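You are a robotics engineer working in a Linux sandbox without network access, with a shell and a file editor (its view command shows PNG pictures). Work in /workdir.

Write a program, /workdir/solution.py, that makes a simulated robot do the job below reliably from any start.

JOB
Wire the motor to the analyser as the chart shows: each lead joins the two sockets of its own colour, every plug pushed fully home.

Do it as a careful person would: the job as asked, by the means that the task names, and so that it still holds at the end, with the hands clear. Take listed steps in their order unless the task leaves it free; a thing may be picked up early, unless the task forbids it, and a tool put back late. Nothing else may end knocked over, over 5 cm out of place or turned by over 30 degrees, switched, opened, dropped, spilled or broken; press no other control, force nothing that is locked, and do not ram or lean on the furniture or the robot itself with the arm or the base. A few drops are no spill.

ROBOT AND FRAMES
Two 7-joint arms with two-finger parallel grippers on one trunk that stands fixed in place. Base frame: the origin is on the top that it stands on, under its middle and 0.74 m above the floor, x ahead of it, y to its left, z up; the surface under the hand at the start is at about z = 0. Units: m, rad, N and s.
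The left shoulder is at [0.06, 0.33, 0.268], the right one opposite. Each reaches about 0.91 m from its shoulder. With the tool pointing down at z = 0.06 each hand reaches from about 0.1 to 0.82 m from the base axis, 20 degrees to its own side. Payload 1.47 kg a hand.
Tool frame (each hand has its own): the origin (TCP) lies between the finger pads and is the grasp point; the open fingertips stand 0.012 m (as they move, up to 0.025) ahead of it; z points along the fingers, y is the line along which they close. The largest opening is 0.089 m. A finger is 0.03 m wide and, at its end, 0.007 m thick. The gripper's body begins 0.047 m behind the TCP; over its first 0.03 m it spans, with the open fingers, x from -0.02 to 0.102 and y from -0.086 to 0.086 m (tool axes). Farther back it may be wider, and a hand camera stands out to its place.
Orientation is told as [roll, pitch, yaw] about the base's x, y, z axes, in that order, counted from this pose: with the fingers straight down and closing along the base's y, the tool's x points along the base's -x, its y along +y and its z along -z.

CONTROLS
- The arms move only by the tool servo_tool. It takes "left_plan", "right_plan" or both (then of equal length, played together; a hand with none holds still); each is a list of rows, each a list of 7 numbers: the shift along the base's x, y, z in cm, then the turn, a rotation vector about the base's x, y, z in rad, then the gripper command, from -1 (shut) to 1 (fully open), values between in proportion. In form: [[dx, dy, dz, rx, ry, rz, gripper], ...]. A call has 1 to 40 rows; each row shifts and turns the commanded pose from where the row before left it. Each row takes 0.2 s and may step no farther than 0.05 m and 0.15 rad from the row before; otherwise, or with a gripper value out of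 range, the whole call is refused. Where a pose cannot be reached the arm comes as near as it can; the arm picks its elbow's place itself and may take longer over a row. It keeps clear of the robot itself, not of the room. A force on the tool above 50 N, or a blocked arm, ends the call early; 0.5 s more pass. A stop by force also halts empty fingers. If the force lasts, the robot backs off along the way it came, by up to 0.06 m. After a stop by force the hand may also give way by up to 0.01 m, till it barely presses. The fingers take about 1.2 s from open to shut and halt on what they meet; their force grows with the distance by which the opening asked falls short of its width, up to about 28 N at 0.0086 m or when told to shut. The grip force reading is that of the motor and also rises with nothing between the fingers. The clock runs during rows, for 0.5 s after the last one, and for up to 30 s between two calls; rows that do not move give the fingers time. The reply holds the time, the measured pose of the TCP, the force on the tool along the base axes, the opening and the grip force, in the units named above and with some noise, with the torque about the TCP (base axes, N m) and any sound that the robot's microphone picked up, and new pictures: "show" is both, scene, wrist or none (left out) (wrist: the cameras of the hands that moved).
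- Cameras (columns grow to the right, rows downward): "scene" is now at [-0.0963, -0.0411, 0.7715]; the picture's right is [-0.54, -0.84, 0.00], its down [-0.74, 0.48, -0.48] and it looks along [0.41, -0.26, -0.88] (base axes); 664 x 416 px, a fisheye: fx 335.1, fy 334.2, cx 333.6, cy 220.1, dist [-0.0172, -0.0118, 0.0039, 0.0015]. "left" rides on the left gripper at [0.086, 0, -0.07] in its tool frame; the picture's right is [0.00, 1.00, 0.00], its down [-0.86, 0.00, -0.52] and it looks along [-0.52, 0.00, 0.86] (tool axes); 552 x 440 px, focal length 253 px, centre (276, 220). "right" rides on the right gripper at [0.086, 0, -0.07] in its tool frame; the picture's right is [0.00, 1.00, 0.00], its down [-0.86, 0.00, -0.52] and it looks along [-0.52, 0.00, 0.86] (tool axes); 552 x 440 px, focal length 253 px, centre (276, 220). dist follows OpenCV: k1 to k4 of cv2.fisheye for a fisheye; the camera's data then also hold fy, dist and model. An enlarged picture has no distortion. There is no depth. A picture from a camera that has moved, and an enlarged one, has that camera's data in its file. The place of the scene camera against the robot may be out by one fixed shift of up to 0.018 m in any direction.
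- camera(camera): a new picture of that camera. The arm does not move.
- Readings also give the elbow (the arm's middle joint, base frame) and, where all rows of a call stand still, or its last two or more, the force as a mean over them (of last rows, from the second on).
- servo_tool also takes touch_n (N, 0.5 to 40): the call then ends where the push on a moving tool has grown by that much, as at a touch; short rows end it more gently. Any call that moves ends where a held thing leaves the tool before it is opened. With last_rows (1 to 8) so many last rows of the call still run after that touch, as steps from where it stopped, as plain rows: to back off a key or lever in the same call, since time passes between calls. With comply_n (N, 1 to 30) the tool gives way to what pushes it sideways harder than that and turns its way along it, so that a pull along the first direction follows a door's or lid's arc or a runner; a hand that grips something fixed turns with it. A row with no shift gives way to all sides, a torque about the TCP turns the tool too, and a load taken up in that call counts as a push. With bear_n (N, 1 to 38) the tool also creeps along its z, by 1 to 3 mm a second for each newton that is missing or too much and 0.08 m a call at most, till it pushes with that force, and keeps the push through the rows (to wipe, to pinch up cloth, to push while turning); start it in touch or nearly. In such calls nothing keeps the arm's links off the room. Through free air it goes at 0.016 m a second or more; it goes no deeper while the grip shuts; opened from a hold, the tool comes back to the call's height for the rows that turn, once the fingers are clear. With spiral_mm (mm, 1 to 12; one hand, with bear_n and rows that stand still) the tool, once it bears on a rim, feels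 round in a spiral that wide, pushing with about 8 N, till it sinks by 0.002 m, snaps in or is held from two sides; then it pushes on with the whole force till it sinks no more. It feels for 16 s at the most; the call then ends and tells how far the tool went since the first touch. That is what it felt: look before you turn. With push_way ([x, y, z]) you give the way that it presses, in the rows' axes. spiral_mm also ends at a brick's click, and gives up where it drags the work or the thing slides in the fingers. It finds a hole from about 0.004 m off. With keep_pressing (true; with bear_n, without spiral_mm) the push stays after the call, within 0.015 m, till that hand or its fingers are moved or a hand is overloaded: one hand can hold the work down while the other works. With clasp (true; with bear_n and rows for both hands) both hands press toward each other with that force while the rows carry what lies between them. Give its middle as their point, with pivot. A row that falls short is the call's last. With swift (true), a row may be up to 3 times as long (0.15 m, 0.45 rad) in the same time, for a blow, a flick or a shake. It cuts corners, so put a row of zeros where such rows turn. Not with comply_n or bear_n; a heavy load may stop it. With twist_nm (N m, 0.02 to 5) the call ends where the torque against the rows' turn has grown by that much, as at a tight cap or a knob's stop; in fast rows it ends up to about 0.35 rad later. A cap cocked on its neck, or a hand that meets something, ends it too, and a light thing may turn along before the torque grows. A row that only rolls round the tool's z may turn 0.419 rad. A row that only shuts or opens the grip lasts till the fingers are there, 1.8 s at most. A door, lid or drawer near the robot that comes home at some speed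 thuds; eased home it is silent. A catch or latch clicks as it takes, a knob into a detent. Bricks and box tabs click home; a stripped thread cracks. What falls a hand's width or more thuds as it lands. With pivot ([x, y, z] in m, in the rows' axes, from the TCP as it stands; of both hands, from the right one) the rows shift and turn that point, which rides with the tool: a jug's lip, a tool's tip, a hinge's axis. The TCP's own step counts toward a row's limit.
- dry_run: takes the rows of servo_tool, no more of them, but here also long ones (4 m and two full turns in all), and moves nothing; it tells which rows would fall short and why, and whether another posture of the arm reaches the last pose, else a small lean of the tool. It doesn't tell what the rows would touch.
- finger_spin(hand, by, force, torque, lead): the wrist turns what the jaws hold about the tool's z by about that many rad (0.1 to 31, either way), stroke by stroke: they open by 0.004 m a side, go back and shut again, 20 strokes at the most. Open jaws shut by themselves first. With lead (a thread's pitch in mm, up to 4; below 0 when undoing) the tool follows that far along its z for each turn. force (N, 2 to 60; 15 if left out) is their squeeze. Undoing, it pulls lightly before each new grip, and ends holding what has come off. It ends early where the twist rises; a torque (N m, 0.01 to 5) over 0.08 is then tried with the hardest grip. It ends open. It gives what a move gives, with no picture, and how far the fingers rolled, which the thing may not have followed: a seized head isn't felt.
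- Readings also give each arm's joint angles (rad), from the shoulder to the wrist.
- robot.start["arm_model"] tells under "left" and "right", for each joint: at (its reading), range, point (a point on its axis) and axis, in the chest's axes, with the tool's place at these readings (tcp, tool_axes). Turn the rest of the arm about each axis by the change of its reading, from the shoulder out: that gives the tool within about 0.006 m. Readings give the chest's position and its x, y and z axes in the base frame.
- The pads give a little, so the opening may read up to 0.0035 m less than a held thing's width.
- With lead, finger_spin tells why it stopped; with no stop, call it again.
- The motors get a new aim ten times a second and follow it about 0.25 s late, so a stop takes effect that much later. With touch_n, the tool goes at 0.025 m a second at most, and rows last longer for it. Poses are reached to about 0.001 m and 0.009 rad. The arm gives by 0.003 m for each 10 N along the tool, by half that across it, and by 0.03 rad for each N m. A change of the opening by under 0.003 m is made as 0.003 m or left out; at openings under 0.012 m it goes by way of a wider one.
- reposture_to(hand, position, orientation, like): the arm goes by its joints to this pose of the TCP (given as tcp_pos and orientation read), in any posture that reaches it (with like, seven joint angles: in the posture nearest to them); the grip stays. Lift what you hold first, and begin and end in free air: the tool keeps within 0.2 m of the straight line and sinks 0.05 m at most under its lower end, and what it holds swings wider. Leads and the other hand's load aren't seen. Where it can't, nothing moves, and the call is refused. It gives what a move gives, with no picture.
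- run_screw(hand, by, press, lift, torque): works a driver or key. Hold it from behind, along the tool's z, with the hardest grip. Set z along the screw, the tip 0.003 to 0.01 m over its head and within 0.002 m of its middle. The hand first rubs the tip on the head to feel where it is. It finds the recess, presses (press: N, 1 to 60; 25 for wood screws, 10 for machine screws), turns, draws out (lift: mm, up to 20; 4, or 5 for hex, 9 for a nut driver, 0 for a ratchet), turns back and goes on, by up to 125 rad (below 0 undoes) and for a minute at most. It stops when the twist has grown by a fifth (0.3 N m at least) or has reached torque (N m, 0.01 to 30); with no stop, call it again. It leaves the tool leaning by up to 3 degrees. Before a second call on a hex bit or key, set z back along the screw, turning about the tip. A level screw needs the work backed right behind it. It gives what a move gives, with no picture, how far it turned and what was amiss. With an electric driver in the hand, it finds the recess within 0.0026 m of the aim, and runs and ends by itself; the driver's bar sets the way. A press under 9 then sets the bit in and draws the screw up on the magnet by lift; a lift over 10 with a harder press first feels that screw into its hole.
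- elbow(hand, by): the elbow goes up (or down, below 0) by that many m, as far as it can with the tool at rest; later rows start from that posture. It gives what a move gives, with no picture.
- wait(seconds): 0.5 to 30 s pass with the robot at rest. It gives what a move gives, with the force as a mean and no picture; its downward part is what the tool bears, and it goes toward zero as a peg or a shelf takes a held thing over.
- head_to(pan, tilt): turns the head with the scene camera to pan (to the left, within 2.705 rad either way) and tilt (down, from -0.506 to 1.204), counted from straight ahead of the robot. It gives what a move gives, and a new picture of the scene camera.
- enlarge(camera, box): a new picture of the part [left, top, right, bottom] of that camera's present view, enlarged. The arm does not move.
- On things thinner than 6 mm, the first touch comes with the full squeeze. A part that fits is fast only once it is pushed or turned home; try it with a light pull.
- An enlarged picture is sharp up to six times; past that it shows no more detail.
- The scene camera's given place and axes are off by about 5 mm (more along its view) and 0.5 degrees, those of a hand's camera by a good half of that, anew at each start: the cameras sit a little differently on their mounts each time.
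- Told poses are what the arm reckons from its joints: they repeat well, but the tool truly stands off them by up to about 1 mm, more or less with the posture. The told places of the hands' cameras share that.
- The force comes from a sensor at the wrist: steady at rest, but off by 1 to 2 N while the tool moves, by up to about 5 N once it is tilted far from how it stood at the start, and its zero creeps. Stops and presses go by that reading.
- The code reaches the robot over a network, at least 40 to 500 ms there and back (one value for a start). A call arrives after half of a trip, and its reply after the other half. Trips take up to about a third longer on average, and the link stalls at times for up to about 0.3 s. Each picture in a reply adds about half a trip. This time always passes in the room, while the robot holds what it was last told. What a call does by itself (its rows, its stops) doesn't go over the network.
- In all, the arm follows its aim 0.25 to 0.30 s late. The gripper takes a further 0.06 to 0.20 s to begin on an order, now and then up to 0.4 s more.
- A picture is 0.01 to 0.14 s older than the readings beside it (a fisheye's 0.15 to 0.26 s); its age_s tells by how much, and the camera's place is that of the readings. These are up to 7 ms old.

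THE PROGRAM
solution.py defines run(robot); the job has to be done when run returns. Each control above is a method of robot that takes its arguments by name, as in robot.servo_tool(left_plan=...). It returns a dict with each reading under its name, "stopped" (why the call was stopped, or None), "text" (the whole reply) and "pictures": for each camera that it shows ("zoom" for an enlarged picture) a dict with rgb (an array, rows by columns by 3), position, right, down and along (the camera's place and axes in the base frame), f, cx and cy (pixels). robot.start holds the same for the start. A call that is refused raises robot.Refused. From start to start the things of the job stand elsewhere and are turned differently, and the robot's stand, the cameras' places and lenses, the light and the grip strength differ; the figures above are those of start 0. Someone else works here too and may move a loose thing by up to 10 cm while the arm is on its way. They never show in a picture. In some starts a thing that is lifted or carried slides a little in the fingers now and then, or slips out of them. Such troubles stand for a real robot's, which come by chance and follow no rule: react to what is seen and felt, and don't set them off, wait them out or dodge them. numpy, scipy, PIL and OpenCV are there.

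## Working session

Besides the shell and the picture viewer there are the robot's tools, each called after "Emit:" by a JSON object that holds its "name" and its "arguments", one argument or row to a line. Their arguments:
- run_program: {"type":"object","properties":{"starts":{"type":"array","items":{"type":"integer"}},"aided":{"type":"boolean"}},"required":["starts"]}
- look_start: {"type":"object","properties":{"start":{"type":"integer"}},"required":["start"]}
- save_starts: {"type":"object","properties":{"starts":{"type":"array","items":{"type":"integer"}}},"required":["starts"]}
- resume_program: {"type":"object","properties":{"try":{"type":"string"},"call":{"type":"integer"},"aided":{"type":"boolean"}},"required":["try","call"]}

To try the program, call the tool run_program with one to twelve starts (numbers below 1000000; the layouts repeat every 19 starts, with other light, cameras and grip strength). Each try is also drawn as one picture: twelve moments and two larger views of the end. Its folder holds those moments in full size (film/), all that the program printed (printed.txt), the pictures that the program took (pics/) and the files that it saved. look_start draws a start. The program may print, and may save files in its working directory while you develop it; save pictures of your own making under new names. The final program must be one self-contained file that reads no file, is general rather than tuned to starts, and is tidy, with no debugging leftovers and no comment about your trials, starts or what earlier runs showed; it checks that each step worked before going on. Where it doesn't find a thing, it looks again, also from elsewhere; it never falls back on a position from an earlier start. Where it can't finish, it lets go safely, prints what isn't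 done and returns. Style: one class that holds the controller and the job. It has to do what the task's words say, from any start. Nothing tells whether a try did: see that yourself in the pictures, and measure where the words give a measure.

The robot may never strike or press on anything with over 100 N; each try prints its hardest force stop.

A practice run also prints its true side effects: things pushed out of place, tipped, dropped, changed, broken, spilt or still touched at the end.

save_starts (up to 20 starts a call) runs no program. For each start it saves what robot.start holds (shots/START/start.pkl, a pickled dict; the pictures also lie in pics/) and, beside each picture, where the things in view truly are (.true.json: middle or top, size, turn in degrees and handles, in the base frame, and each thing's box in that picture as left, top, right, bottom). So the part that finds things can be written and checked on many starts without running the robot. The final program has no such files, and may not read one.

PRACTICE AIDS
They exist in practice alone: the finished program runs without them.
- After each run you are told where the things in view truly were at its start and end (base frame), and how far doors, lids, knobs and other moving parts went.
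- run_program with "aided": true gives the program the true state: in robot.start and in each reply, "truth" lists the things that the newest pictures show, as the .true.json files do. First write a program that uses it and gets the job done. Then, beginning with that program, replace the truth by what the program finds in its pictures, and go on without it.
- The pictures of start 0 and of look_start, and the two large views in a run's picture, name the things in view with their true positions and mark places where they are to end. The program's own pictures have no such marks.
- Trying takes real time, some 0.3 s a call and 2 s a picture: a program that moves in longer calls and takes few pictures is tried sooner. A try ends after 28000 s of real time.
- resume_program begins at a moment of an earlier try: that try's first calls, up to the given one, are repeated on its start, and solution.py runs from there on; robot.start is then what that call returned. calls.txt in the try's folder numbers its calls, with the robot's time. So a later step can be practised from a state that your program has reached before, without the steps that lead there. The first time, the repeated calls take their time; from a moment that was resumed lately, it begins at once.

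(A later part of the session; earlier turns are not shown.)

```bash
cd /workdir; cat dev/parts/20_class.py dev/parts/30_arm.py dev/parts/40_look.py
```

```text
class Wiring:
    def __init__(self, robot):
        self.robot = robot
        self.troubles = (RuntimeError, ValueError, cv2.error, robot.Refused)
        self.now = robot.start
        model = robot.start["arm_model"]
        self.shoulder = {h: np.add(robot.start["chest position"], model[h]["point"][0]) for h in HANDS}
        self.limits = {h: np.array(model[h]["range"]) for h in HANDS}
        self.opening = {h: FULL_WIDTH for h in HANDS}
        self.snapped = False
        self.trail = None
        self.mount_error = {camera: np.zeros(6) for camera in (*HANDS, "scene")}
        self.last_view = {camera: self.as_view(camera, robot.start["pictures"][camera]) for camera in HANDS}
        self.room = [box(low, high) for low, high in POST_BOXES]
        self.rig = None
        self.sockets = {}
        self.plugged = []
        self.loose = {}
        self.shown_by = {}
        self.setbacks = dict.fromkeys(LEADS, 0)
        self.tried = []
        self.table = self.bench = None

    def open_sockets(self, lead):
        return [(lead, block) for block in ROUND_SOCKETS if (lead, block) not in self.plugged]

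    def socket_pose(self, name, rig=None):
        origin, axes = rig or self.rig
        return origin + axes @ (ROW, self.sockets[name], FACE), axes

    # ------------------------------------------------------------------ arm model

    def frames(self, hand, q):
        q = np.asarray(q, float)
        R = np.broadcast_to(np.eye(3), q.shape[:-1] + (3, 3))
        t = np.broadcast_to(self.shoulder[hand], q.shape[:-1] + (3,))
        Rs, ts = [R], [t]
        for i, point in enumerate(JOINT_POINTS):
            after = R @ (about(1, q[..., i]) if i % 2 else about(2, MIRROR[hand] * q[..., i]))
            t = t + (R - after) @ point
            R = after
            Rs.append(R)
            ts.append(t)
        return np.stack(Rs, -3), np.stack(ts, -2)

    def forward(self, hand, q):
        R, t = self.frames(hand, q)
        return R[..., 7, :, :] @ TCP + t[..., 7, :], R[..., 7, :, :] @ TOOL_AT_ZERO

    def balls(self, hand, q):
        R, t = self.frames(hand, q)
        local = np.vstack([LINK_BALLS[:, 1:4] * [1, MIRROR[hand], 1], TCP + HAND_BALLS[:, :3] @ TOOL_AT_ZERO])
        return apply(R[..., BALL_LINK, :, :], local) + t[..., BALL_LINK, :]

    def postures(self, hand, p, R, step=0.06):
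        """All sets of joint angles that reach a pose, sampled along the last joint."""
        s = MIRROR[hand]
        low, high = self.limits[hand].T
        q7 = np.tile(np.arange(low[6], high[6], step), 4)
        branch, flip = np.repeat([[1, -1, 1, -1], [1, 1, -1, -1]], len(q7) // 4, axis=1)
        R6 = R @ TOOL_AT_ZERO @ about(2, -s * q7)
        reach = p + R6 @ (WRIST - TCP) - self.shoulder[hand]
        fore = WRIST - ELBOW
        a, b = np.linalg.norm(ELBOW), np.linalg.norm(fore)
        with np.errstate(invalid="ignore", divide="ignore"):
            q4 = np.arccos(((reach ** 2).sum(1) - a * a - b * b) / (2 * a * b))
            q4 += np.arctan2(ELBOW[0], ELBOW[2]) - np.arctan2(fore[0], fore[2])
            R4 = about(1, q4)
            u0, u = unit(ELBOW + R4 @ fore), unit(reach)
            cos = (R4[:, :, 2] * u0).sum(1)
            n0 = unit(R4[:, :, 2] - cos[:, None] * u0)
            along = (R6[:, :, 1] * u).sum(1)
            across = unit(R6[:, :, 1] - along[:, None] * u)
            c = -cos * along / np.sqrt((1 - cos ** 2) * (1 - along ** 2))
            n = c[:, None] * across + (branch * np.sqrt(1 - c * c))[:, None] * np.cross(u, across)
        R3 = np.stack([u, n, np.cross(u, n)], -1) @ np.stack([u0, n0, np.cross(u0, n0)], -2)
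        rest = np.swapaxes(R3 @ R4, 1, 2) @ R6
        q = np.column_stack([
            s * np.arctan2(flip * R3[:, 1, 2], flip * R3[:, 0, 2]), flip * np.arccos(np.clip(R3[:, 2, 2], -1, 1)),
            s * np.arctan2(flip * R3[:, 2, 1], -flip * R3[:, 2, 0]), q4,
            s * np.arctan2(-rest[:, 0, 1], rest[:, 1, 1]), np.arctan2(-rest[:, 2, 0], rest[:, 2, 2]), q7])
        return q[((q > low) & (q < high)).all(1)]

    def follow(self, hand, q, p, R):
        """The least joint motion from the postures q to a near pose, as the robot's servo makes it."""
        for _ in range(2):
            Rs, ts = self.frames(hand, q)
            tcp = Rs[..., 7, :, :] @ TCP + ts[..., 7, :]
            axes = np.stack([Rs[..., i, :, 1] if i % 2 else MIRROR[hand] * Rs[..., i, :, 2] for i in range(7)], -2)
            points = apply(Rs[..., :7, :, :], JOINT_POINTS) + ts[..., :7, :]
            Jt = np.concatenate([np.cross(axes, tcp[..., None, :] - points), axes], -1)
            D = R @ np.swapaxes(Rs[..., 7, :, :] @ TOOL_AT_ZERO, -1, -2)
            turn = (D - np.swapaxes(D, -1, -2))[..., [2, 0, 1], [1, 2, 0]] / 2
            miss = np.concatenate([p - tcp, turn], -1)[..., None]
            q = q + (Jt @ np.linalg.solve(np.swapaxes(Jt, -1, -2) @ Jt + 1e-5 * np.eye(6), miss))[..., 0]
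        return q

    def standing_plugs(self):
        return [box((-0.007, -0.008, 0), (0.007, 0.008, 0.036), *self.socket_pose(socket)) for socket in self.plugged]

    def obstacles(self):
        rig = [box(low, high, *self.rig) for low, high in RIG_BOXES] if self.rig else []
        return self.room + rig + self.standing_plugs()

    def clearance(self, hand, q, floor=0.0):
        """Room to spare in postures q (m): to the world, the other arm, the arm itself and the joints' ends."""
        balls = self.balls(hand, q)
        moving = BALL_LINK >= 2
        centres, reach = balls[..., moving, :], (BALL_RADIUS + BALL_MARGIN)[moving]
        other = HANDS[hand == "left"]
        others = self.balls(other, self.joints(other))
        apart = (centres ** 2).sum(-1)[..., None] - 2 * centres @ others.T + (others ** 2).sum(-1)
        gap = np.minimum(box_gap(centres, self.obstacles()), (np.sqrt(apart) - BALL_RADIUS - 0.02).min(-1))
        gap = np.minimum(gap, centres[..., 2] - floor * (BALL_LINK[moving] >= 5))
        i, j = SELF_PAIRS
        own = np.linalg.norm(balls[..., i, :] - balls[..., j, :], axis=-1) - BALL_RADIUS[i] - BALL_RADIUS[j] - 0.01
        low, high = self.limits[hand].T
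        ends = 0.15 * (np.minimum(q - low, high - q).min(-1) - 0.04)
        return np.minimum(np.minimum((gap - reach).min(-1), own.min(-1)), ends)

    def trace(self, hand, q, poses):
        """Plays a way of the tool from the postures q. Gives the postures at its end and the least clearance."""
        q = np.array(q, float, ndmin=2)
        least = self.clearance(hand, q)
        for p, R in steps(poses, 0.035, 0.2):
            live = np.flatnonzero(least > -0.03)
            if not len(live):
                break
            after = self.follow(hand, q[live], p, R)
            smooth = 0.2 * (0.55 - np.abs(after - q[live]).max(-1))
            least[live] = np.minimum(least[live], np.minimum(smooth, self.clearance(hand, after)))
            q[live] = after
        return q, least

    def free_air(self, hand, q):
        """Clearance of an empty hand that has to stay above the cords."""
        p, R = self.forward(hand, q)
        tips = p + 0.005 * R[..., 2]
        fingers = np.minimum(box_gap(tips, self.obstacles()) - 0.045, tips[..., 2] - 0.02 - CORD_HEIGHT)
        return np.minimum(self.clearance(hand, q, CORD_HEIGHT - 0.02), fingers)

    def route(self, hand, start, goal):
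        """Postures to pass on a free way by the joints, or None."""
        t = np.linspace(0, 1, 16)[:, None, None]
        need = min(0.005, *(self.free_air(hand, np.array([start, goal])) - 0.004))
        if self.free_air(hand, start + 0.5 * np.r_[t, t + 1] * (goal - start)).min() >= need:
            return [goal]
        rng = np.random.default_rng(0)
        for spread in (0.25, 0.5, 0.9):
            share = rng.uniform(0, 0.7, (80, 1))
            vias = (1 - share) * (start + goal) / 2 + share * PARKED + rng.normal(0, spread, (80, 7))
            vias = vias[self.free_air(hand, vias) > 0.015]
            for end in (start, goal):
                vias = vias[self.free_air(hand, end + t * (vias - end)).min(0) >= need]
            if len(vias):
                length = np.abs(vias - start).max(1) + np.abs(vias - goal).max(1)
                return [vias[length.argmin()], goal]
        return None

    # ------------------------------------------------------------------ moving

    def joints(self, hand):
        return np.array(self.now[hand + "_joint angles"])

    def pose(self, hand):
        turn = Rotation.from_euler("xyz", self.now[hand + "_orientation"]).as_matrix()
        return np.array(self.now[hand + "_tcp_pos"]), turn @ TOOL_DOWN

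    def force(self, hand):
        return np.array(self.now[hand + "_ft_force"])

    def width(self, hand):
        return self.now[hand + "_width"]

    def play(self, hand, rows, **options):
        """Runs rows of shift (m) and turn. Returns why they were stopped, if they were."""
        grip = float(np.clip(2 * self.opening[hand] / FULL_WIDTH - 1, -1, 1))
        rows = [[float(x) for x in (*np.multiply(row[:3], 100), *row[3:], grip)] for row in rows]
        for first in range(0, len(rows), 40):
            self.now = self.robot.servo_tool(**{hand + "_plan": rows[first:first + 40]}, **options)
            self.snapped |= "snap" in self.now["text"]
            if self.now["stopped"]:
                break
        return self.now["stopped"]

    def glide(self, hand, *poses, pace=0.03, touch=None):
        """Moves the tool through the poses if its way is free. Tells whether it met something, when it feels."""
        poses = [self.pose(hand), *poses]
        at_start = self.clearance(hand, self.joints(hand))
        if self.trace(hand, self.joints(hand), poses)[1][0] < min(-0.005, at_start - 0.002):
            raise RuntimeError("the arm's way is not free")
        way = poses[:1] + steps(poses, pace, min(0.14, 8 * pace))
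        rows = [np.r_[p1 - p0, turn_between(R0, R1)] for (p0, R0), (p1, R1) in zip(way, way[1:])]
        stopped = self.play(hand, rows, **({"touch_n": touch} if touch else {}))
        if stopped and touch and "as much as was asked" in stopped:
            return True
        if stopped:
            raise RuntimeError(stopped)
        if np.linalg.norm(self.pose(hand)[0] - poses[-1][0]) > 0.015:
            raise RuntimeError("the arm fell short")
        return False

    def shift(self, hand, by, **options):
        p, R = self.pose(hand)
        return self.glide(hand, (p + by, R), **options)

    def set_opening(self, hand, width):
        self.opening[hand] = width
        self.play(hand, [STILL] * 2)

    def travel(self, hand, goal):
        """Takes the empty hand to a posture through free air."""
        way = self.route(hand, self.joints(hand), goal)
        if way is None:
            raise RuntimeError("no free way for the arm")
        for end in way:
            start = self.joints(hand)
            t = np.linspace(0, 1, 13)[:, None]
            tips = self.forward(hand, start + t * (end - start))[0]
            bow = np.linalg.norm(tips - tips[0] - t * (tips[-1] - tips[0]), axis=1).max()
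            sag = min(tips[0, 2], tips[-1, 2]) - tips[:, 2].min()
            parts = int(np.ceil(np.sqrt(max(bow / 0.15, sag / 0.035, 1e-6))))
            for q in np.linspace(start, end, parts + 1)[1:]:
                p, R = self.forward(hand, q)
                angles = Rotation.from_matrix(R @ TOOL_DOWN).as_euler("xyz")
                self.now = self.robot.reposture_to(
                    hand=hand, position=p.tolist(), orientation=angles.tolist(), like=q.tolist())
                if self.now["stopped"]:
                    raise RuntimeError(self.now["stopped"])

    def park(self, hand):
        if np.abs(self.joints(hand) - PARKED)[:6].max() > 0.1:
            self.travel(hand, np.r_[PARKED[:6], np.clip(self.joints(hand)[6], -2.6, 2.6)])

    def easiest(self, hand, postures, spare):
        """How good postures are: roomy first, then near to where the arm is."""
        away = np.abs(postures - self.joints(hand))
        return np.minimum(spare, 0.03) - 0.004 * away[:, :6].max(1) - 0.001 * away.sum(1)

    def go_to(self, hand, p, R):
        postures = self.postures(hand, p, R)
        spare = self.free_air(hand, postures)
        if not (spare > 0).any():
            return False
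        postures, spare = postures[spare > 0], spare[spare > 0]
        self.travel(hand, postures[self.easiest(hand, postures, spare).argmax()])
        return True

    # ------------------------------------------------------------------ pictures

    def as_view(self, camera, picture):
        view = dict(picture, camera=camera, position=np.array(picture["position"]),
                    axes=np.column_stack([picture["right"], picture["down"], picture["along"]]),
                    image=levelled(picture["rgb"]), mount=np.eye(3))
        if camera in HANDS:
            view["tcp"], view["mount"] = self.pose(camera)
            view["width"] = self.width(camera)
        return corrected(view, self.mount_error[camera])

    def see(self, camera):
        self.last_view[camera] = self.as_view(camera, self.robot.camera(camera=camera)["pictures"][camera])
        return self.last_view[camera]

    def zoom(self, camera, target, size):
        """An enlarged view that spans `size` metres round a point."""
        whole = self.last_view[camera]
        if camera in HANDS:
            p, R = self.pose(camera)
            target = whole["tcp"] + whole["mount"] @ R.T @ (target - p)
        limit = np.array(whole["image"].shape[1::-1])
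        side = np.clip(size * whole["f"] / np.linalg.norm(target - whole["position"]), limit[0] / 6, limit[1])
        span = np.array([side, side * limit[1] / limit[0] if camera in HANDS else side])
        corner = np.clip(project(whole, target) - span / 2, 0, limit - span)
        reply = self.robot.enlarge(camera=camera, box=[int(x) for x in (*corner, *(corner + span))])
        return self.as_view(camera, reply["pictures"]["zoom"])

    def look_from(self, hand, target, yaw, distance=0.3):
        """Brings the hand's camera over a point, with the fingers down and out of its sight."""
        R = tool_axes(yaw, 0)
        return self.go_to(hand, target - R @ (CAMERA_PLACE + distance * unit((-0.42, 0, 1))), R)
```

```bash
cd /workdir; cat dev/parts/55_plan.py dev/parts/60_handle.py
```

```text
    # ------------------------------------------------------------------ planning

    def finger_room(self, tool, opening, boxes):
        """Room between the fingers at a pose and the table or boxes."""
        local = np.vstack([(FINGER_BALLS[:, :3] + (0, opening / 2, 0)) * (1, side, 1) for side in (-1, 1)])
        centres = tool[0] + local @ tool[1].T
        return (np.minimum(box_gap(centres, boxes), centres[:, 2]) - np.tile(FINGER_BALLS[:, 3], 2)).min()

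    def grip_for(self, lead, plug, slant):
        """How to hold a plug at a slant, from behind with the fingers short of its shoulder; or None."""
        level = plug_axes(plug[1][:, 2])
        roll = heading(level.T @ plug[1][:, 0]) if lead == "black" else 0.0
        on_edge = np.round(roll / (np.pi / 2)) % 2
        axes = level @ about(2, np.clip(wrapped(4 * roll) / 4, -0.3, 0.3))
        width = 0.013 if lead != "black" else 0.012 if on_edge else 0.017
        corners = PAD_CORNERS @ about(1, -abs(slant)).T
        back = corners[1, 2] + 0.0055 if abs(slant) < 1 else corners[:, 2].mean() + 0.013
        turn = axes @ about(2, np.pi * (slant < 0)) @ about(1, -slant)
        others = [box((-0.007, -0.0085, -0.03), (0.007, 0.0085, 0.006), *pose)
                  for poses in self.loose.values() for pose in poses if np.linalg.norm(pose[0] - plug[0]) > 0.012]
        for spare in (0.016, 0.008):
            for depth in np.arange(0.005 if abs(slant) < 1 else 0.002, -0.0016, -0.0005):
                tool = plug[0] + axes @ (-corners[:, 0].min() - depth, 0, -back), turn
                if self.finger_room(tool, width + spare, self.obstacles() + others) > 0.0008:
                    held = joined(inverse(tool), (plug[0], axes))
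                    return SimpleNamespace(tool=tool, held=(held[0], held[1] @ about(2, on_edge * np.pi / 2)),
                                           roll=on_edge * np.pi / 2, width=width, opening=width + spare)
        return None

    def approach(self, tool):
        """Poses that lead from a grip back to free air."""
        p, R = tool
        near = p + 0.025 * UP - 0.015 * R[:, 2]
        far = near - 0.04 * R[:, 2]
        return [(near, R), (np.r_[far[:2], max(far[2], CORD_HEIGHT + 0.035)], R)]

    def seats(self, socket):
        """Poses that a plug may have in a socket, the one with the gripper behind the row first."""
        p, R = self.socket_pose(socket)
        swings = (0, np.pi) if socket[0] == "black" else (0, 0.3, -0.3, 0.6, -0.6)
        return [(p, R @ about(2, swing) @ np.diag([1, -1, -1])) for swing in swings]

    def carry_ways(self, tool, end, anchor, rise):
        """Ways that lift what the tool holds and bring it over an end pose without winding the cord round the hand."""
        (p0, R0), (p1, R1) = tool, end
        short = turn_between(R0, R1)
        turns = [short] + [short - 2 * np.pi * unit(short)] * bool(np.linalg.norm(short) > 2)
        line = (p1 - p0) * (1, 1, 0)
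        aside = unit(np.cross(UP, line))
        middles = [(p0 + p1) / 2]
        if anchor is not None and 0 < (anchor - p0) @ line < line @ line:
            off = (p0 - anchor) @ aside
            middles = [anchor + aside * side * max(side * off, 0.05) for side in np.copysign(1, off) * np.array([1, -1])]
        top = max(p0[2], p1[2]) + rise
        for middle in middles:
            for turn in turns:
                stops = (p0, 0), ((p0 + middle) / 2, 0.3), (middle, 0.65), (p1, 1)
                way = [(np.r_[p[:2], top], turned(turn * part) @ R0) for p, part in stops]
                way[0] = raised(tool, min(0.07, top - p0[2]))
                if anchor is not None:
                    winding = np.unwrap([wrapped(heading(anchor - p) - heading(-R[:, 0]))
                                         for p, R in [tool] + steps(way, 0.02, 0.3)])
                    if abs(winding[-1]) > 3.0:
                        continue
                yield way

    def onward(self, hand, postures, tool, grip, task):
        """For postures that hold a plug, the most room on a way to the socket; and the best of those ways."""
        room, best = np.full(len(postures), -1.0), None
        for seat in self.seats(task.socket):
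            end = joined(seat, inverse(grip.held))
            if self.finger_room(end, grip.width + 0.003, self.standing_plugs()) < -0.001:
                continue
            for way in self.carry_ways(tool, end, task.anchor, 0.09):
                spare = self.trace(hand, postures, [tool, *way, end, *self.approach(end)])[1]
                if spare.max() > room.max() + 0.002:
                    room, best = spare, (way, seat)
                if room.max() > AMPLE:
                    return room, best
        return room, best

    def reaches(self, lead, plug, slants):
        """Each way to grip a plug: slant, grip, hand, its postures at the grip and in free air, and their room."""
        for slant in slants:
            if (lead, slant) in [(name, used) for name, used, p in self.tried if np.linalg.norm(p - plug[0]) < 0.015]:
                continue
            grip = self.grip_for(lead, plug, slant)
            for hand in nearest_hands(plug[0]) if grip else ():
                postures = self.postures(hand, *grip.tool, step=0.12)
                postures = postures[self.clearance(hand, postures) > 0]
                starts, spare = self.trace(hand, postures, [grip.tool, *self.approach(grip.tool)])
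                spare = np.minimum(spare, self.free_air(hand, starts))
                if (spare > 0).any():
                    yield slant, grip, hand, postures[spare > 0], starts[spare > 0], spare[spare > 0]

    def stages(self, lead, task, roll):
        """Poses on the free table in which a plug can be gripped from behind, the least strained first."""
        flat = plug_axes(np.array([1.0, 0, 0]), roll)
        places = level_grid((0.28, 0.02, rest_height(plug_parts(lead), flat)), (0.3, 0.48), 0.03).reshape(-1, 3)
        round_it = places[:, None] + np.c_[0.028 * circle(12), np.zeros(12)] * np.array([1, 0.5] * 6)[:, None]
        free = (box_gap(places, self.obstacles()) > 0.035) & (box_gap(places, [self.table]) < -0.04)
        free &= paint(sample(self.bench, round_it), "green").min(1) > 0.3
        places, yaws = np.repeat(places[free], 16, 0), np.tile(np.arange(16) * np.pi / 8, free.sum())
        axes = about(2, yaws) @ flat
        grip = self.grip_for(lead, (np.array([0.3, 0, 1.0]), flat), SLANTS[0])
        hand = np.vstack([HAND_BALLS, [0, 0, -0.18, 0.06], [0, 0, -0.26, 0.08]])
        balls = places[:, None] + (hand[:, :3] - grip.held[0]) @ grip.held[1] @ np.swapaxes(axes, 1, 2)
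        room = (box_gap(balls, self.obstacles()) - hand[:, 3]).min(1)
        to_anchor = (task.anchor - places + 0.06 * axes[:, :, 2]) * (1, 1, 0)
        bend = np.arccos(np.clip(-(unit(to_anchor) * axes[:, :, 2]).sum(1), -1, 1))
        span = np.linalg.norm(to_anchor, axis=1)
        strain = np.linalg.norm(places - task.plug[0], axis=1) + 0.04 * np.abs(wrapped(yaws - heading(task.plug[1][:, 2])))
        strain += (0.08 * bend + np.abs(span - 0.16)) * task.tied - 2 * np.minimum(room, 0.04)
        good = np.flatnonzero((room > 0.015) & ((span < 0.21) | (not task.tied)))
        chosen = []
        for k in good[np.argsort(strain[good])]:
            if all(np.linalg.norm(places[k] - places[j]) + 0.1 * abs(wrapped(yaws[k] - yaws[j])) > 0.07 for j in chosen):
                chosen.append(k)
                yield places[k], axes[k]

    def offer(self, task, hand, slant, starts, room, stage=None, let_go=False):
        k = self.easiest(hand, starts, 3 * room).argmax()
        return SimpleNamespace(**vars(task), hand=hand, slant=slant, start=starts[k], room=room[k], stage=stage, let_go=let_go)

    def direct_plans(self, lead, task, plug):
        """Plans that take a plug from behind and bring it straight to its socket."""
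        for slant, grip, hand, postures, starts, spare in self.reaches(lead, plug, SLANTS):
            yield self.offer(task, hand, slant, starts, np.minimum(spare, self.onward(hand, postures, grip.tool, grip, task)[0]))

    def staged_plans(self, lead, task, let_go):
        """Plans that first take a plug from above to a better place, and there change the grip or let it go."""
        options = list(islice(self.reaches(lead, task.plug, ANY_SLANT if let_go else STEEP), 3))
        for stage in islice(self.stages(lead, task, options[0][1].roll), 25) if options else ():
            second = self.grip_for(lead, stage, SLANTS[0])
            if not second or let_go and not all(
                    best_of(self.direct_plans(lead, task, swung(stage, angle))) for angle in (0, -0.35, 0.35)):
                continue
            for slant, grip, hand, postures, starts, spare in options:
                down = joined(stage, inverse(grip.held))
                for way in self.carry_ways(grip.tool, down, None, 0.07):
                    after = self.approach(down) if let_go else [second.tool]
                    ends, room = self.trace(hand, postures, [grip.tool, *way, down, *after])
                    room = np.minimum(room, spare)
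                    if room.max() > 0 and not let_go:
                        on = self.onward(hand, ends[room > 0], second.tool, second, task)[0]
                        room[room > 0] = np.minimum(room[room > 0], on)
                    yield self.offer(task, hand, slant, starts, room, stage, let_go)

    def tasks(self, lead):
        """What may be done next with a lead: which plug goes to which socket, and where the cord's other end is."""
        def side(plug):
            return (plug[0] - self.rig[0]) @ self.rig[1][:, 1]

        plugs, sockets = sorted(self.loose[lead], key=lambda plug: abs(side(plug))), self.open_sockets(lead)
        socket = sockets[0 if sum(map(side, plugs)) > 0 else -1]
        ends = [self.socket_pose(other)[0] for other in self.plugged if other[0] == lead] or [p for p, _ in plugs[::-1]]
        if len(sockets) > len(plugs):
            ends = [plugs[0][0] - 0.1 * plugs[0][1][:, 2]]
        return [SimpleNamespace(plug=plug, socket=socket, anchor=end, tied=len(sockets) == 1) for plug, end in zip(plugs, ends)]

    def plan(self, lead):
        """The simplest way to get on with a lead, with the plug nearer to the rig if that can be done."""
        tasks = self.tasks(lead)
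        kinds = [kind for task in tasks for kind in (self.direct_plans(lead, task, task.plug), self.staged_plans(lead, task, False))]
        for plans in kinds + [self.staged_plans(lead, task, True) for task in tasks]:
            plan = best_of(plans)
            if plan:
                return plan
        raise RuntimeError("the %s plug cannot be reached" % lead)

    # ------------------------------------------------------------------ handling a plug

    def track(self, hand, lead, guess):
        """Follows a plug from close by."""
        view = self.zoom(hand, guess[0] - 0.01 * guess[1][:, 2], 0.11)
        pose, (share,) = self.measure([view], lead, guess, is_lying(lead, guess))
        if share < 0.5:
            for other, rough in self.loose_plugs([view], lead, guess[0], (0.04, 0.04)):
                if other > share + 0.05 and np.linalg.norm(rough[0] - guess[0]) < 0.03:
                    pose, share = rough, other
        if share < 0.25:
            raise RuntimeError("the %s plug is lost from sight" % lead)
        return pose

    def settle(self, hand, lead, plug, slant):
        """Sets the open fingers beside a plug, following it if it gives way. Gives the plug's pose and the grip."""
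        for _ in range(4):
            plug = self.track(hand, lead, plug)
            p, R = self.pose(hand)
            skew = wrapped(2 * (heading(R[:, 1]) - heading(plug_axes(plug[1][:, 2])[:, 1]))) / 2
            between = abs((plug[0] - p) @ R[:, 2]) < 0.04 and (plug[0] - p) @ R[:, 0] > -0.02
            if between and abs(skew) < 0.45:
                plug = swung(plug, skew)
            grip = self.grip_for(lead, plug, slant)
            if grip is None:
                raise RuntimeError("no room for the fingers at the %s plug" % lead)
            miss = (grip.tool[0] - p) @ plug_axes(plug[1][:, 2])
            if (np.abs(miss) < (0.0015, 0.003, 0.0012)).all() and np.linalg.norm(turn_between(R, grip.tool[1])) < 0.12:
                return plug, grip
            self.glide(hand, raised(grip.tool, 0.003), grip.tool, pace=0.003, touch=7)
        raise RuntimeError("the fingers do not get beside the %s plug" % lead)

    def shut_on(self, hand, lead, plug, grip):
        """Shuts the fingers on a plug and notes how they hold it."""
        self.set_opening(hand, 0.0)
        grip.width = self.width(hand)
        if not 0.0105 < grip.width < (0.0185 if lead == "black" else 0.0148):
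            raise RuntimeError("the fingers have not shut on the %s plug" % lead)
        p, R = joined(inverse(self.pose(hand)), plug)
        grip.roll = np.pi / 2 if lead == "black" and grip.width < 0.0145 else 0.0
        grip.held = p * (1, 0, 1), about(1, pitch_of(R)) @ about(2, grip.roll + np.pi * (R[0, 2] < 0))

    def fetch(self, hand, lead, plug, slant):
        """Comes down from free air and grips a plug."""
        grip = self.grip_for(lead, plug, slant)
        if grip is None:
            raise RuntimeError("no room for the fingers at the %s plug" % lead)
        self.set_opening(hand, grip.opening)
        near, far = self.approach(grip.tool)
        self.glide(hand, far, raised(near, 0.03))
        self.glide(hand, near, pace=0.005, touch=10)
        plug, grip = self.settle(hand, lead, plug, slant)
        self.shut_on(hand, lead, plug, grip)
        return grip

    def look_in_hand(self, hand, lead, grip, view, slides=(0,)):
        """Measures anew how far the held plug has slid and swung between the pads."""
        tool, free = self.pose(hand), about(1, pitch_of(grip.held[1]))
        found = []
        for slide in slides:
            def held(x):
                turn, pivot = about(1, x[3]), grip.held[0] - 0.018 * free[:, 2]
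                return pivot + free @ (x[:3] + (0, 0, slide)) + turn @ (grip.held[0] - pivot), turn @ grip.held[1]

            x, shares = fit(lambda x: [(view, parts, joined(tool, held(x))) for parts in telling_parts(lead)],
                            [0.0005, 0.0015, 0.003, 0.03])
            found.append((shares, held(x)))
        shares, pose = max(found, key=lambda f: sum(f[0]))
        if max(shares) < 0.2:
            raise RuntimeError("the %s plug is not seen in the fingers" % lead)
        grip.held = pose

    def carry(self, hand, grip, way):
        self.trail = [self.pose(hand), *way]
        if self.glide(hand, *way, pace=0.02, touch=12):
            raise RuntimeError("the lead is caught")
        if self.width(hand) < grip.width - 0.002:
            raise RuntimeError("the plug has slipped out of the fingers")

    def lay_down(self, hand, grip, stage, after):
        """Carries the held plug to a place on the table, by the way that best allows the poses after that."""
        tool = self.pose(hand)
        down = joined((stage[0], plug_axes(stage[1][:, 2], grip.roll)), inverse(grip.held))
        ways = [[*way, raised(down, 0.012)] for way in self.carry_ways(tool, down, None, 0.07)]
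        self.carry(hand, grip, max(ways, key=lambda way: self.trace(hand, self.joints(hand), [tool, *way, *after])[1][0]))
        self.glide(hand, raised(down, -0.001), pace=0.002, touch=6)
        self.trail = None

    def change_grip(self, hand, lead, grip):
        """With the fingers close round the laid plug, turns about their lowest corner to hold it from behind."""
        corner = PAD_CORNERS[0]
        for _ in range(3):
            p, R = joined(self.pose(hand), grip.held)
            axes = plug_axes(unit(R[:, 2] * (1, 1, 0)), grip.roll)
            plug = np.r_[p[:2], rest_height(plug_parts(lead), axes)], axes
            better = self.grip_for(lead, plug, SLANTS[0])
            if better is None:
                break
            if np.linalg.norm(better.tool[0] - self.pose(hand)[0]) < 0.002:
                return grip
            self.set_opening(hand, grip.width + 0.0035)
            ends = [(p + R @ corner, R) for p, R in (self.pose(hand), better.tool)]
            self.glide(hand, *((p - R @ corner, R) for p, R in steps(ends, 0.01, 0.12)), pace=0.005, touch=12)
            grip = better
            self.shut_on(hand, lead, plug, grip)
            self.look_in_hand(hand, lead, grip, self.zoom(hand, plug[0], 0.11), SLIDES)
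        raise RuntimeError("the %s plug does not stay in its place" % lead)

    def look_at_socket(self, hand, grip, socket, rig, first=False):
        """Sees the held plug and its socket in one picture. Gives the rig's pose and the line of sight."""
        view = self.zoom(hand, self.socket_pose(socket, rig)[0] + 0.02 * UP, 0.12)
        self.look_in_hand(hand, socket[0], grip, view, SLIDES if first else (0,))
        marks = rig_parts(), [socket_mark(self.sockets[socket], socket[0])]

        def moved(x):
            return nudged(rig, np.r_[x[:3], 0, 0, x[3]])

        x, (_, share) = fit(lambda x: [(view, some, moved(x)) for some in marks], [0.005, 0.005, 0.002, 0.02],
                            ROUGH if first else NEAR)
        if share < 0.2:
            raise RuntimeError("the %s socket of the %s is not seen" % socket)
        return moved(x), self.socket_pose(socket, moved(x))[0] - view["position"]

    def enter(self, hand, grip, socket, seat):
        """Feels for the height of the face, aims the pin by sight and sets it into its hole."""
        pin, rig = PIN[socket[0]], self.rig
        place = joined(inverse(rig), seat)

        def tool_at(gap, across=0.0):
            return joined(joined(rig, (place[0] + (across, 0, pin + gap), place[1])), inverse(grip.held))

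        def tip(tool):
            return joined(tool, grip.held)[0] + pin * joined(tool, grip.held)[1][:, 2]

        if self.glide(hand, tool_at(0.016), pace=0.005, touch=8):
            raise RuntimeError("something lies over the %s socket of the %s" % socket)
        rig, sight = self.look_at_socket(hand, grip, socket, rig, first=True)
        self.glide(hand, tool_at(0.012, -0.01), pace=0.003)
        if not self.glide(hand, tool_at(0.005, -0.01), tool_at(-0.007, -0.01), pace=0.0007, touch=4):
            raise RuntimeError("the pin does not meet the rig")
        touching = self.pose(hand)
        rig = rig[0] + sight * (tip(touching)[2] - FACE - rig[0][2]) / sight[2], rig[1]
        for across in (0, 0.0015, -0.0015, 0.003, -0.003):
            self.shift(hand, 0.006 * UP, pace=0.003)
            for _ in range(3):
                self.glide(hand, tool_at(0.008, across), tool_at(0.003, across), pace=0.002)
                rig, sight = self.look_at_socket(hand, grip, socket, rig)
                rig = rig[0] + sight * (tip(touching)[2] - FACE - rig[0][2]) / sight[2], rig[1]
                if np.linalg.norm((tip(self.pose(hand)) - tip(tool_at(0, across)))[:2]) < 0.0004:
                    break
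            idle = self.force(hand)
            self.shift(hand, -(pin + 0.003) * UP, pace=0.0007, touch=7)
            self.press(hand, idle, 10)
            if (tip(touching) - tip(self.pose(hand)))[2] > 0.45 * pin:
                return idle
        raise RuntimeError("the %s plug does not find its socket" % socket[0])

    def press(self, hand, idle, most):
        """Pushes down, giving way sideways, till a plug snaps in or the push reaches `most`; then eases off."""
        self.snapped = False
        for _ in range(20):
            load = self.force(hand) - idle
            if self.snapped or load[2] > most:
                break
            self.play(hand, [np.r_[np.clip(load[:2] / SIDE_STIFFNESS, -0.0005, 0.0005), -0.0012, 0, 0, 0], STILL, STILL])
        self.play(hand, [np.r_[0, 0, max(self.force(hand)[2] - idle[2], 0) / STIFFNESS, 0, 0, 0], STILL, STILL])
        return self.snapped

    def push_home(self, hand, grip, socket, seat, idle):
        """Lets the entered plug right itself, grips it farther from the face and pushes till it snaps in."""
        for deeper, higher in ((0.009, 0.005), (0.004, 0.004), (0, 0.002)):
            self.set_opening(hand, grip.width + 0.006)
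            self.shift(hand, higher * UP - deeper * unit(self.pose(hand)[1][:, 0] * (1, 1, 0)), pace=0.004)
            self.set_opening(hand, 0.0)
            if abs(self.width(hand) - grip.width) > 0.002:
                break
            if self.press(hand, idle, 30):
                self.set_opening(hand, grip.width + 0.006)
                return
        self.set_opening(hand, grip.width + 0.006)
        raise RuntimeError("the %s plug does not go home" % socket[0])

    def withdraw(self, hand):
        """Takes the empty hand back up to free air."""
        p, R = tool = self.pose(hand)
        if self.free_air(hand, self.joints(hand)) < 0:
            ways = [self.approach(tool), [raised(tool, max(CORD_HEIGHT + 0.04 - p[2], 0.03))]]
            self.glide(hand, *max(ways, key=lambda way: min(self.trace(hand, self.joints(hand), [tool, *way])[1][0], 0)))
```

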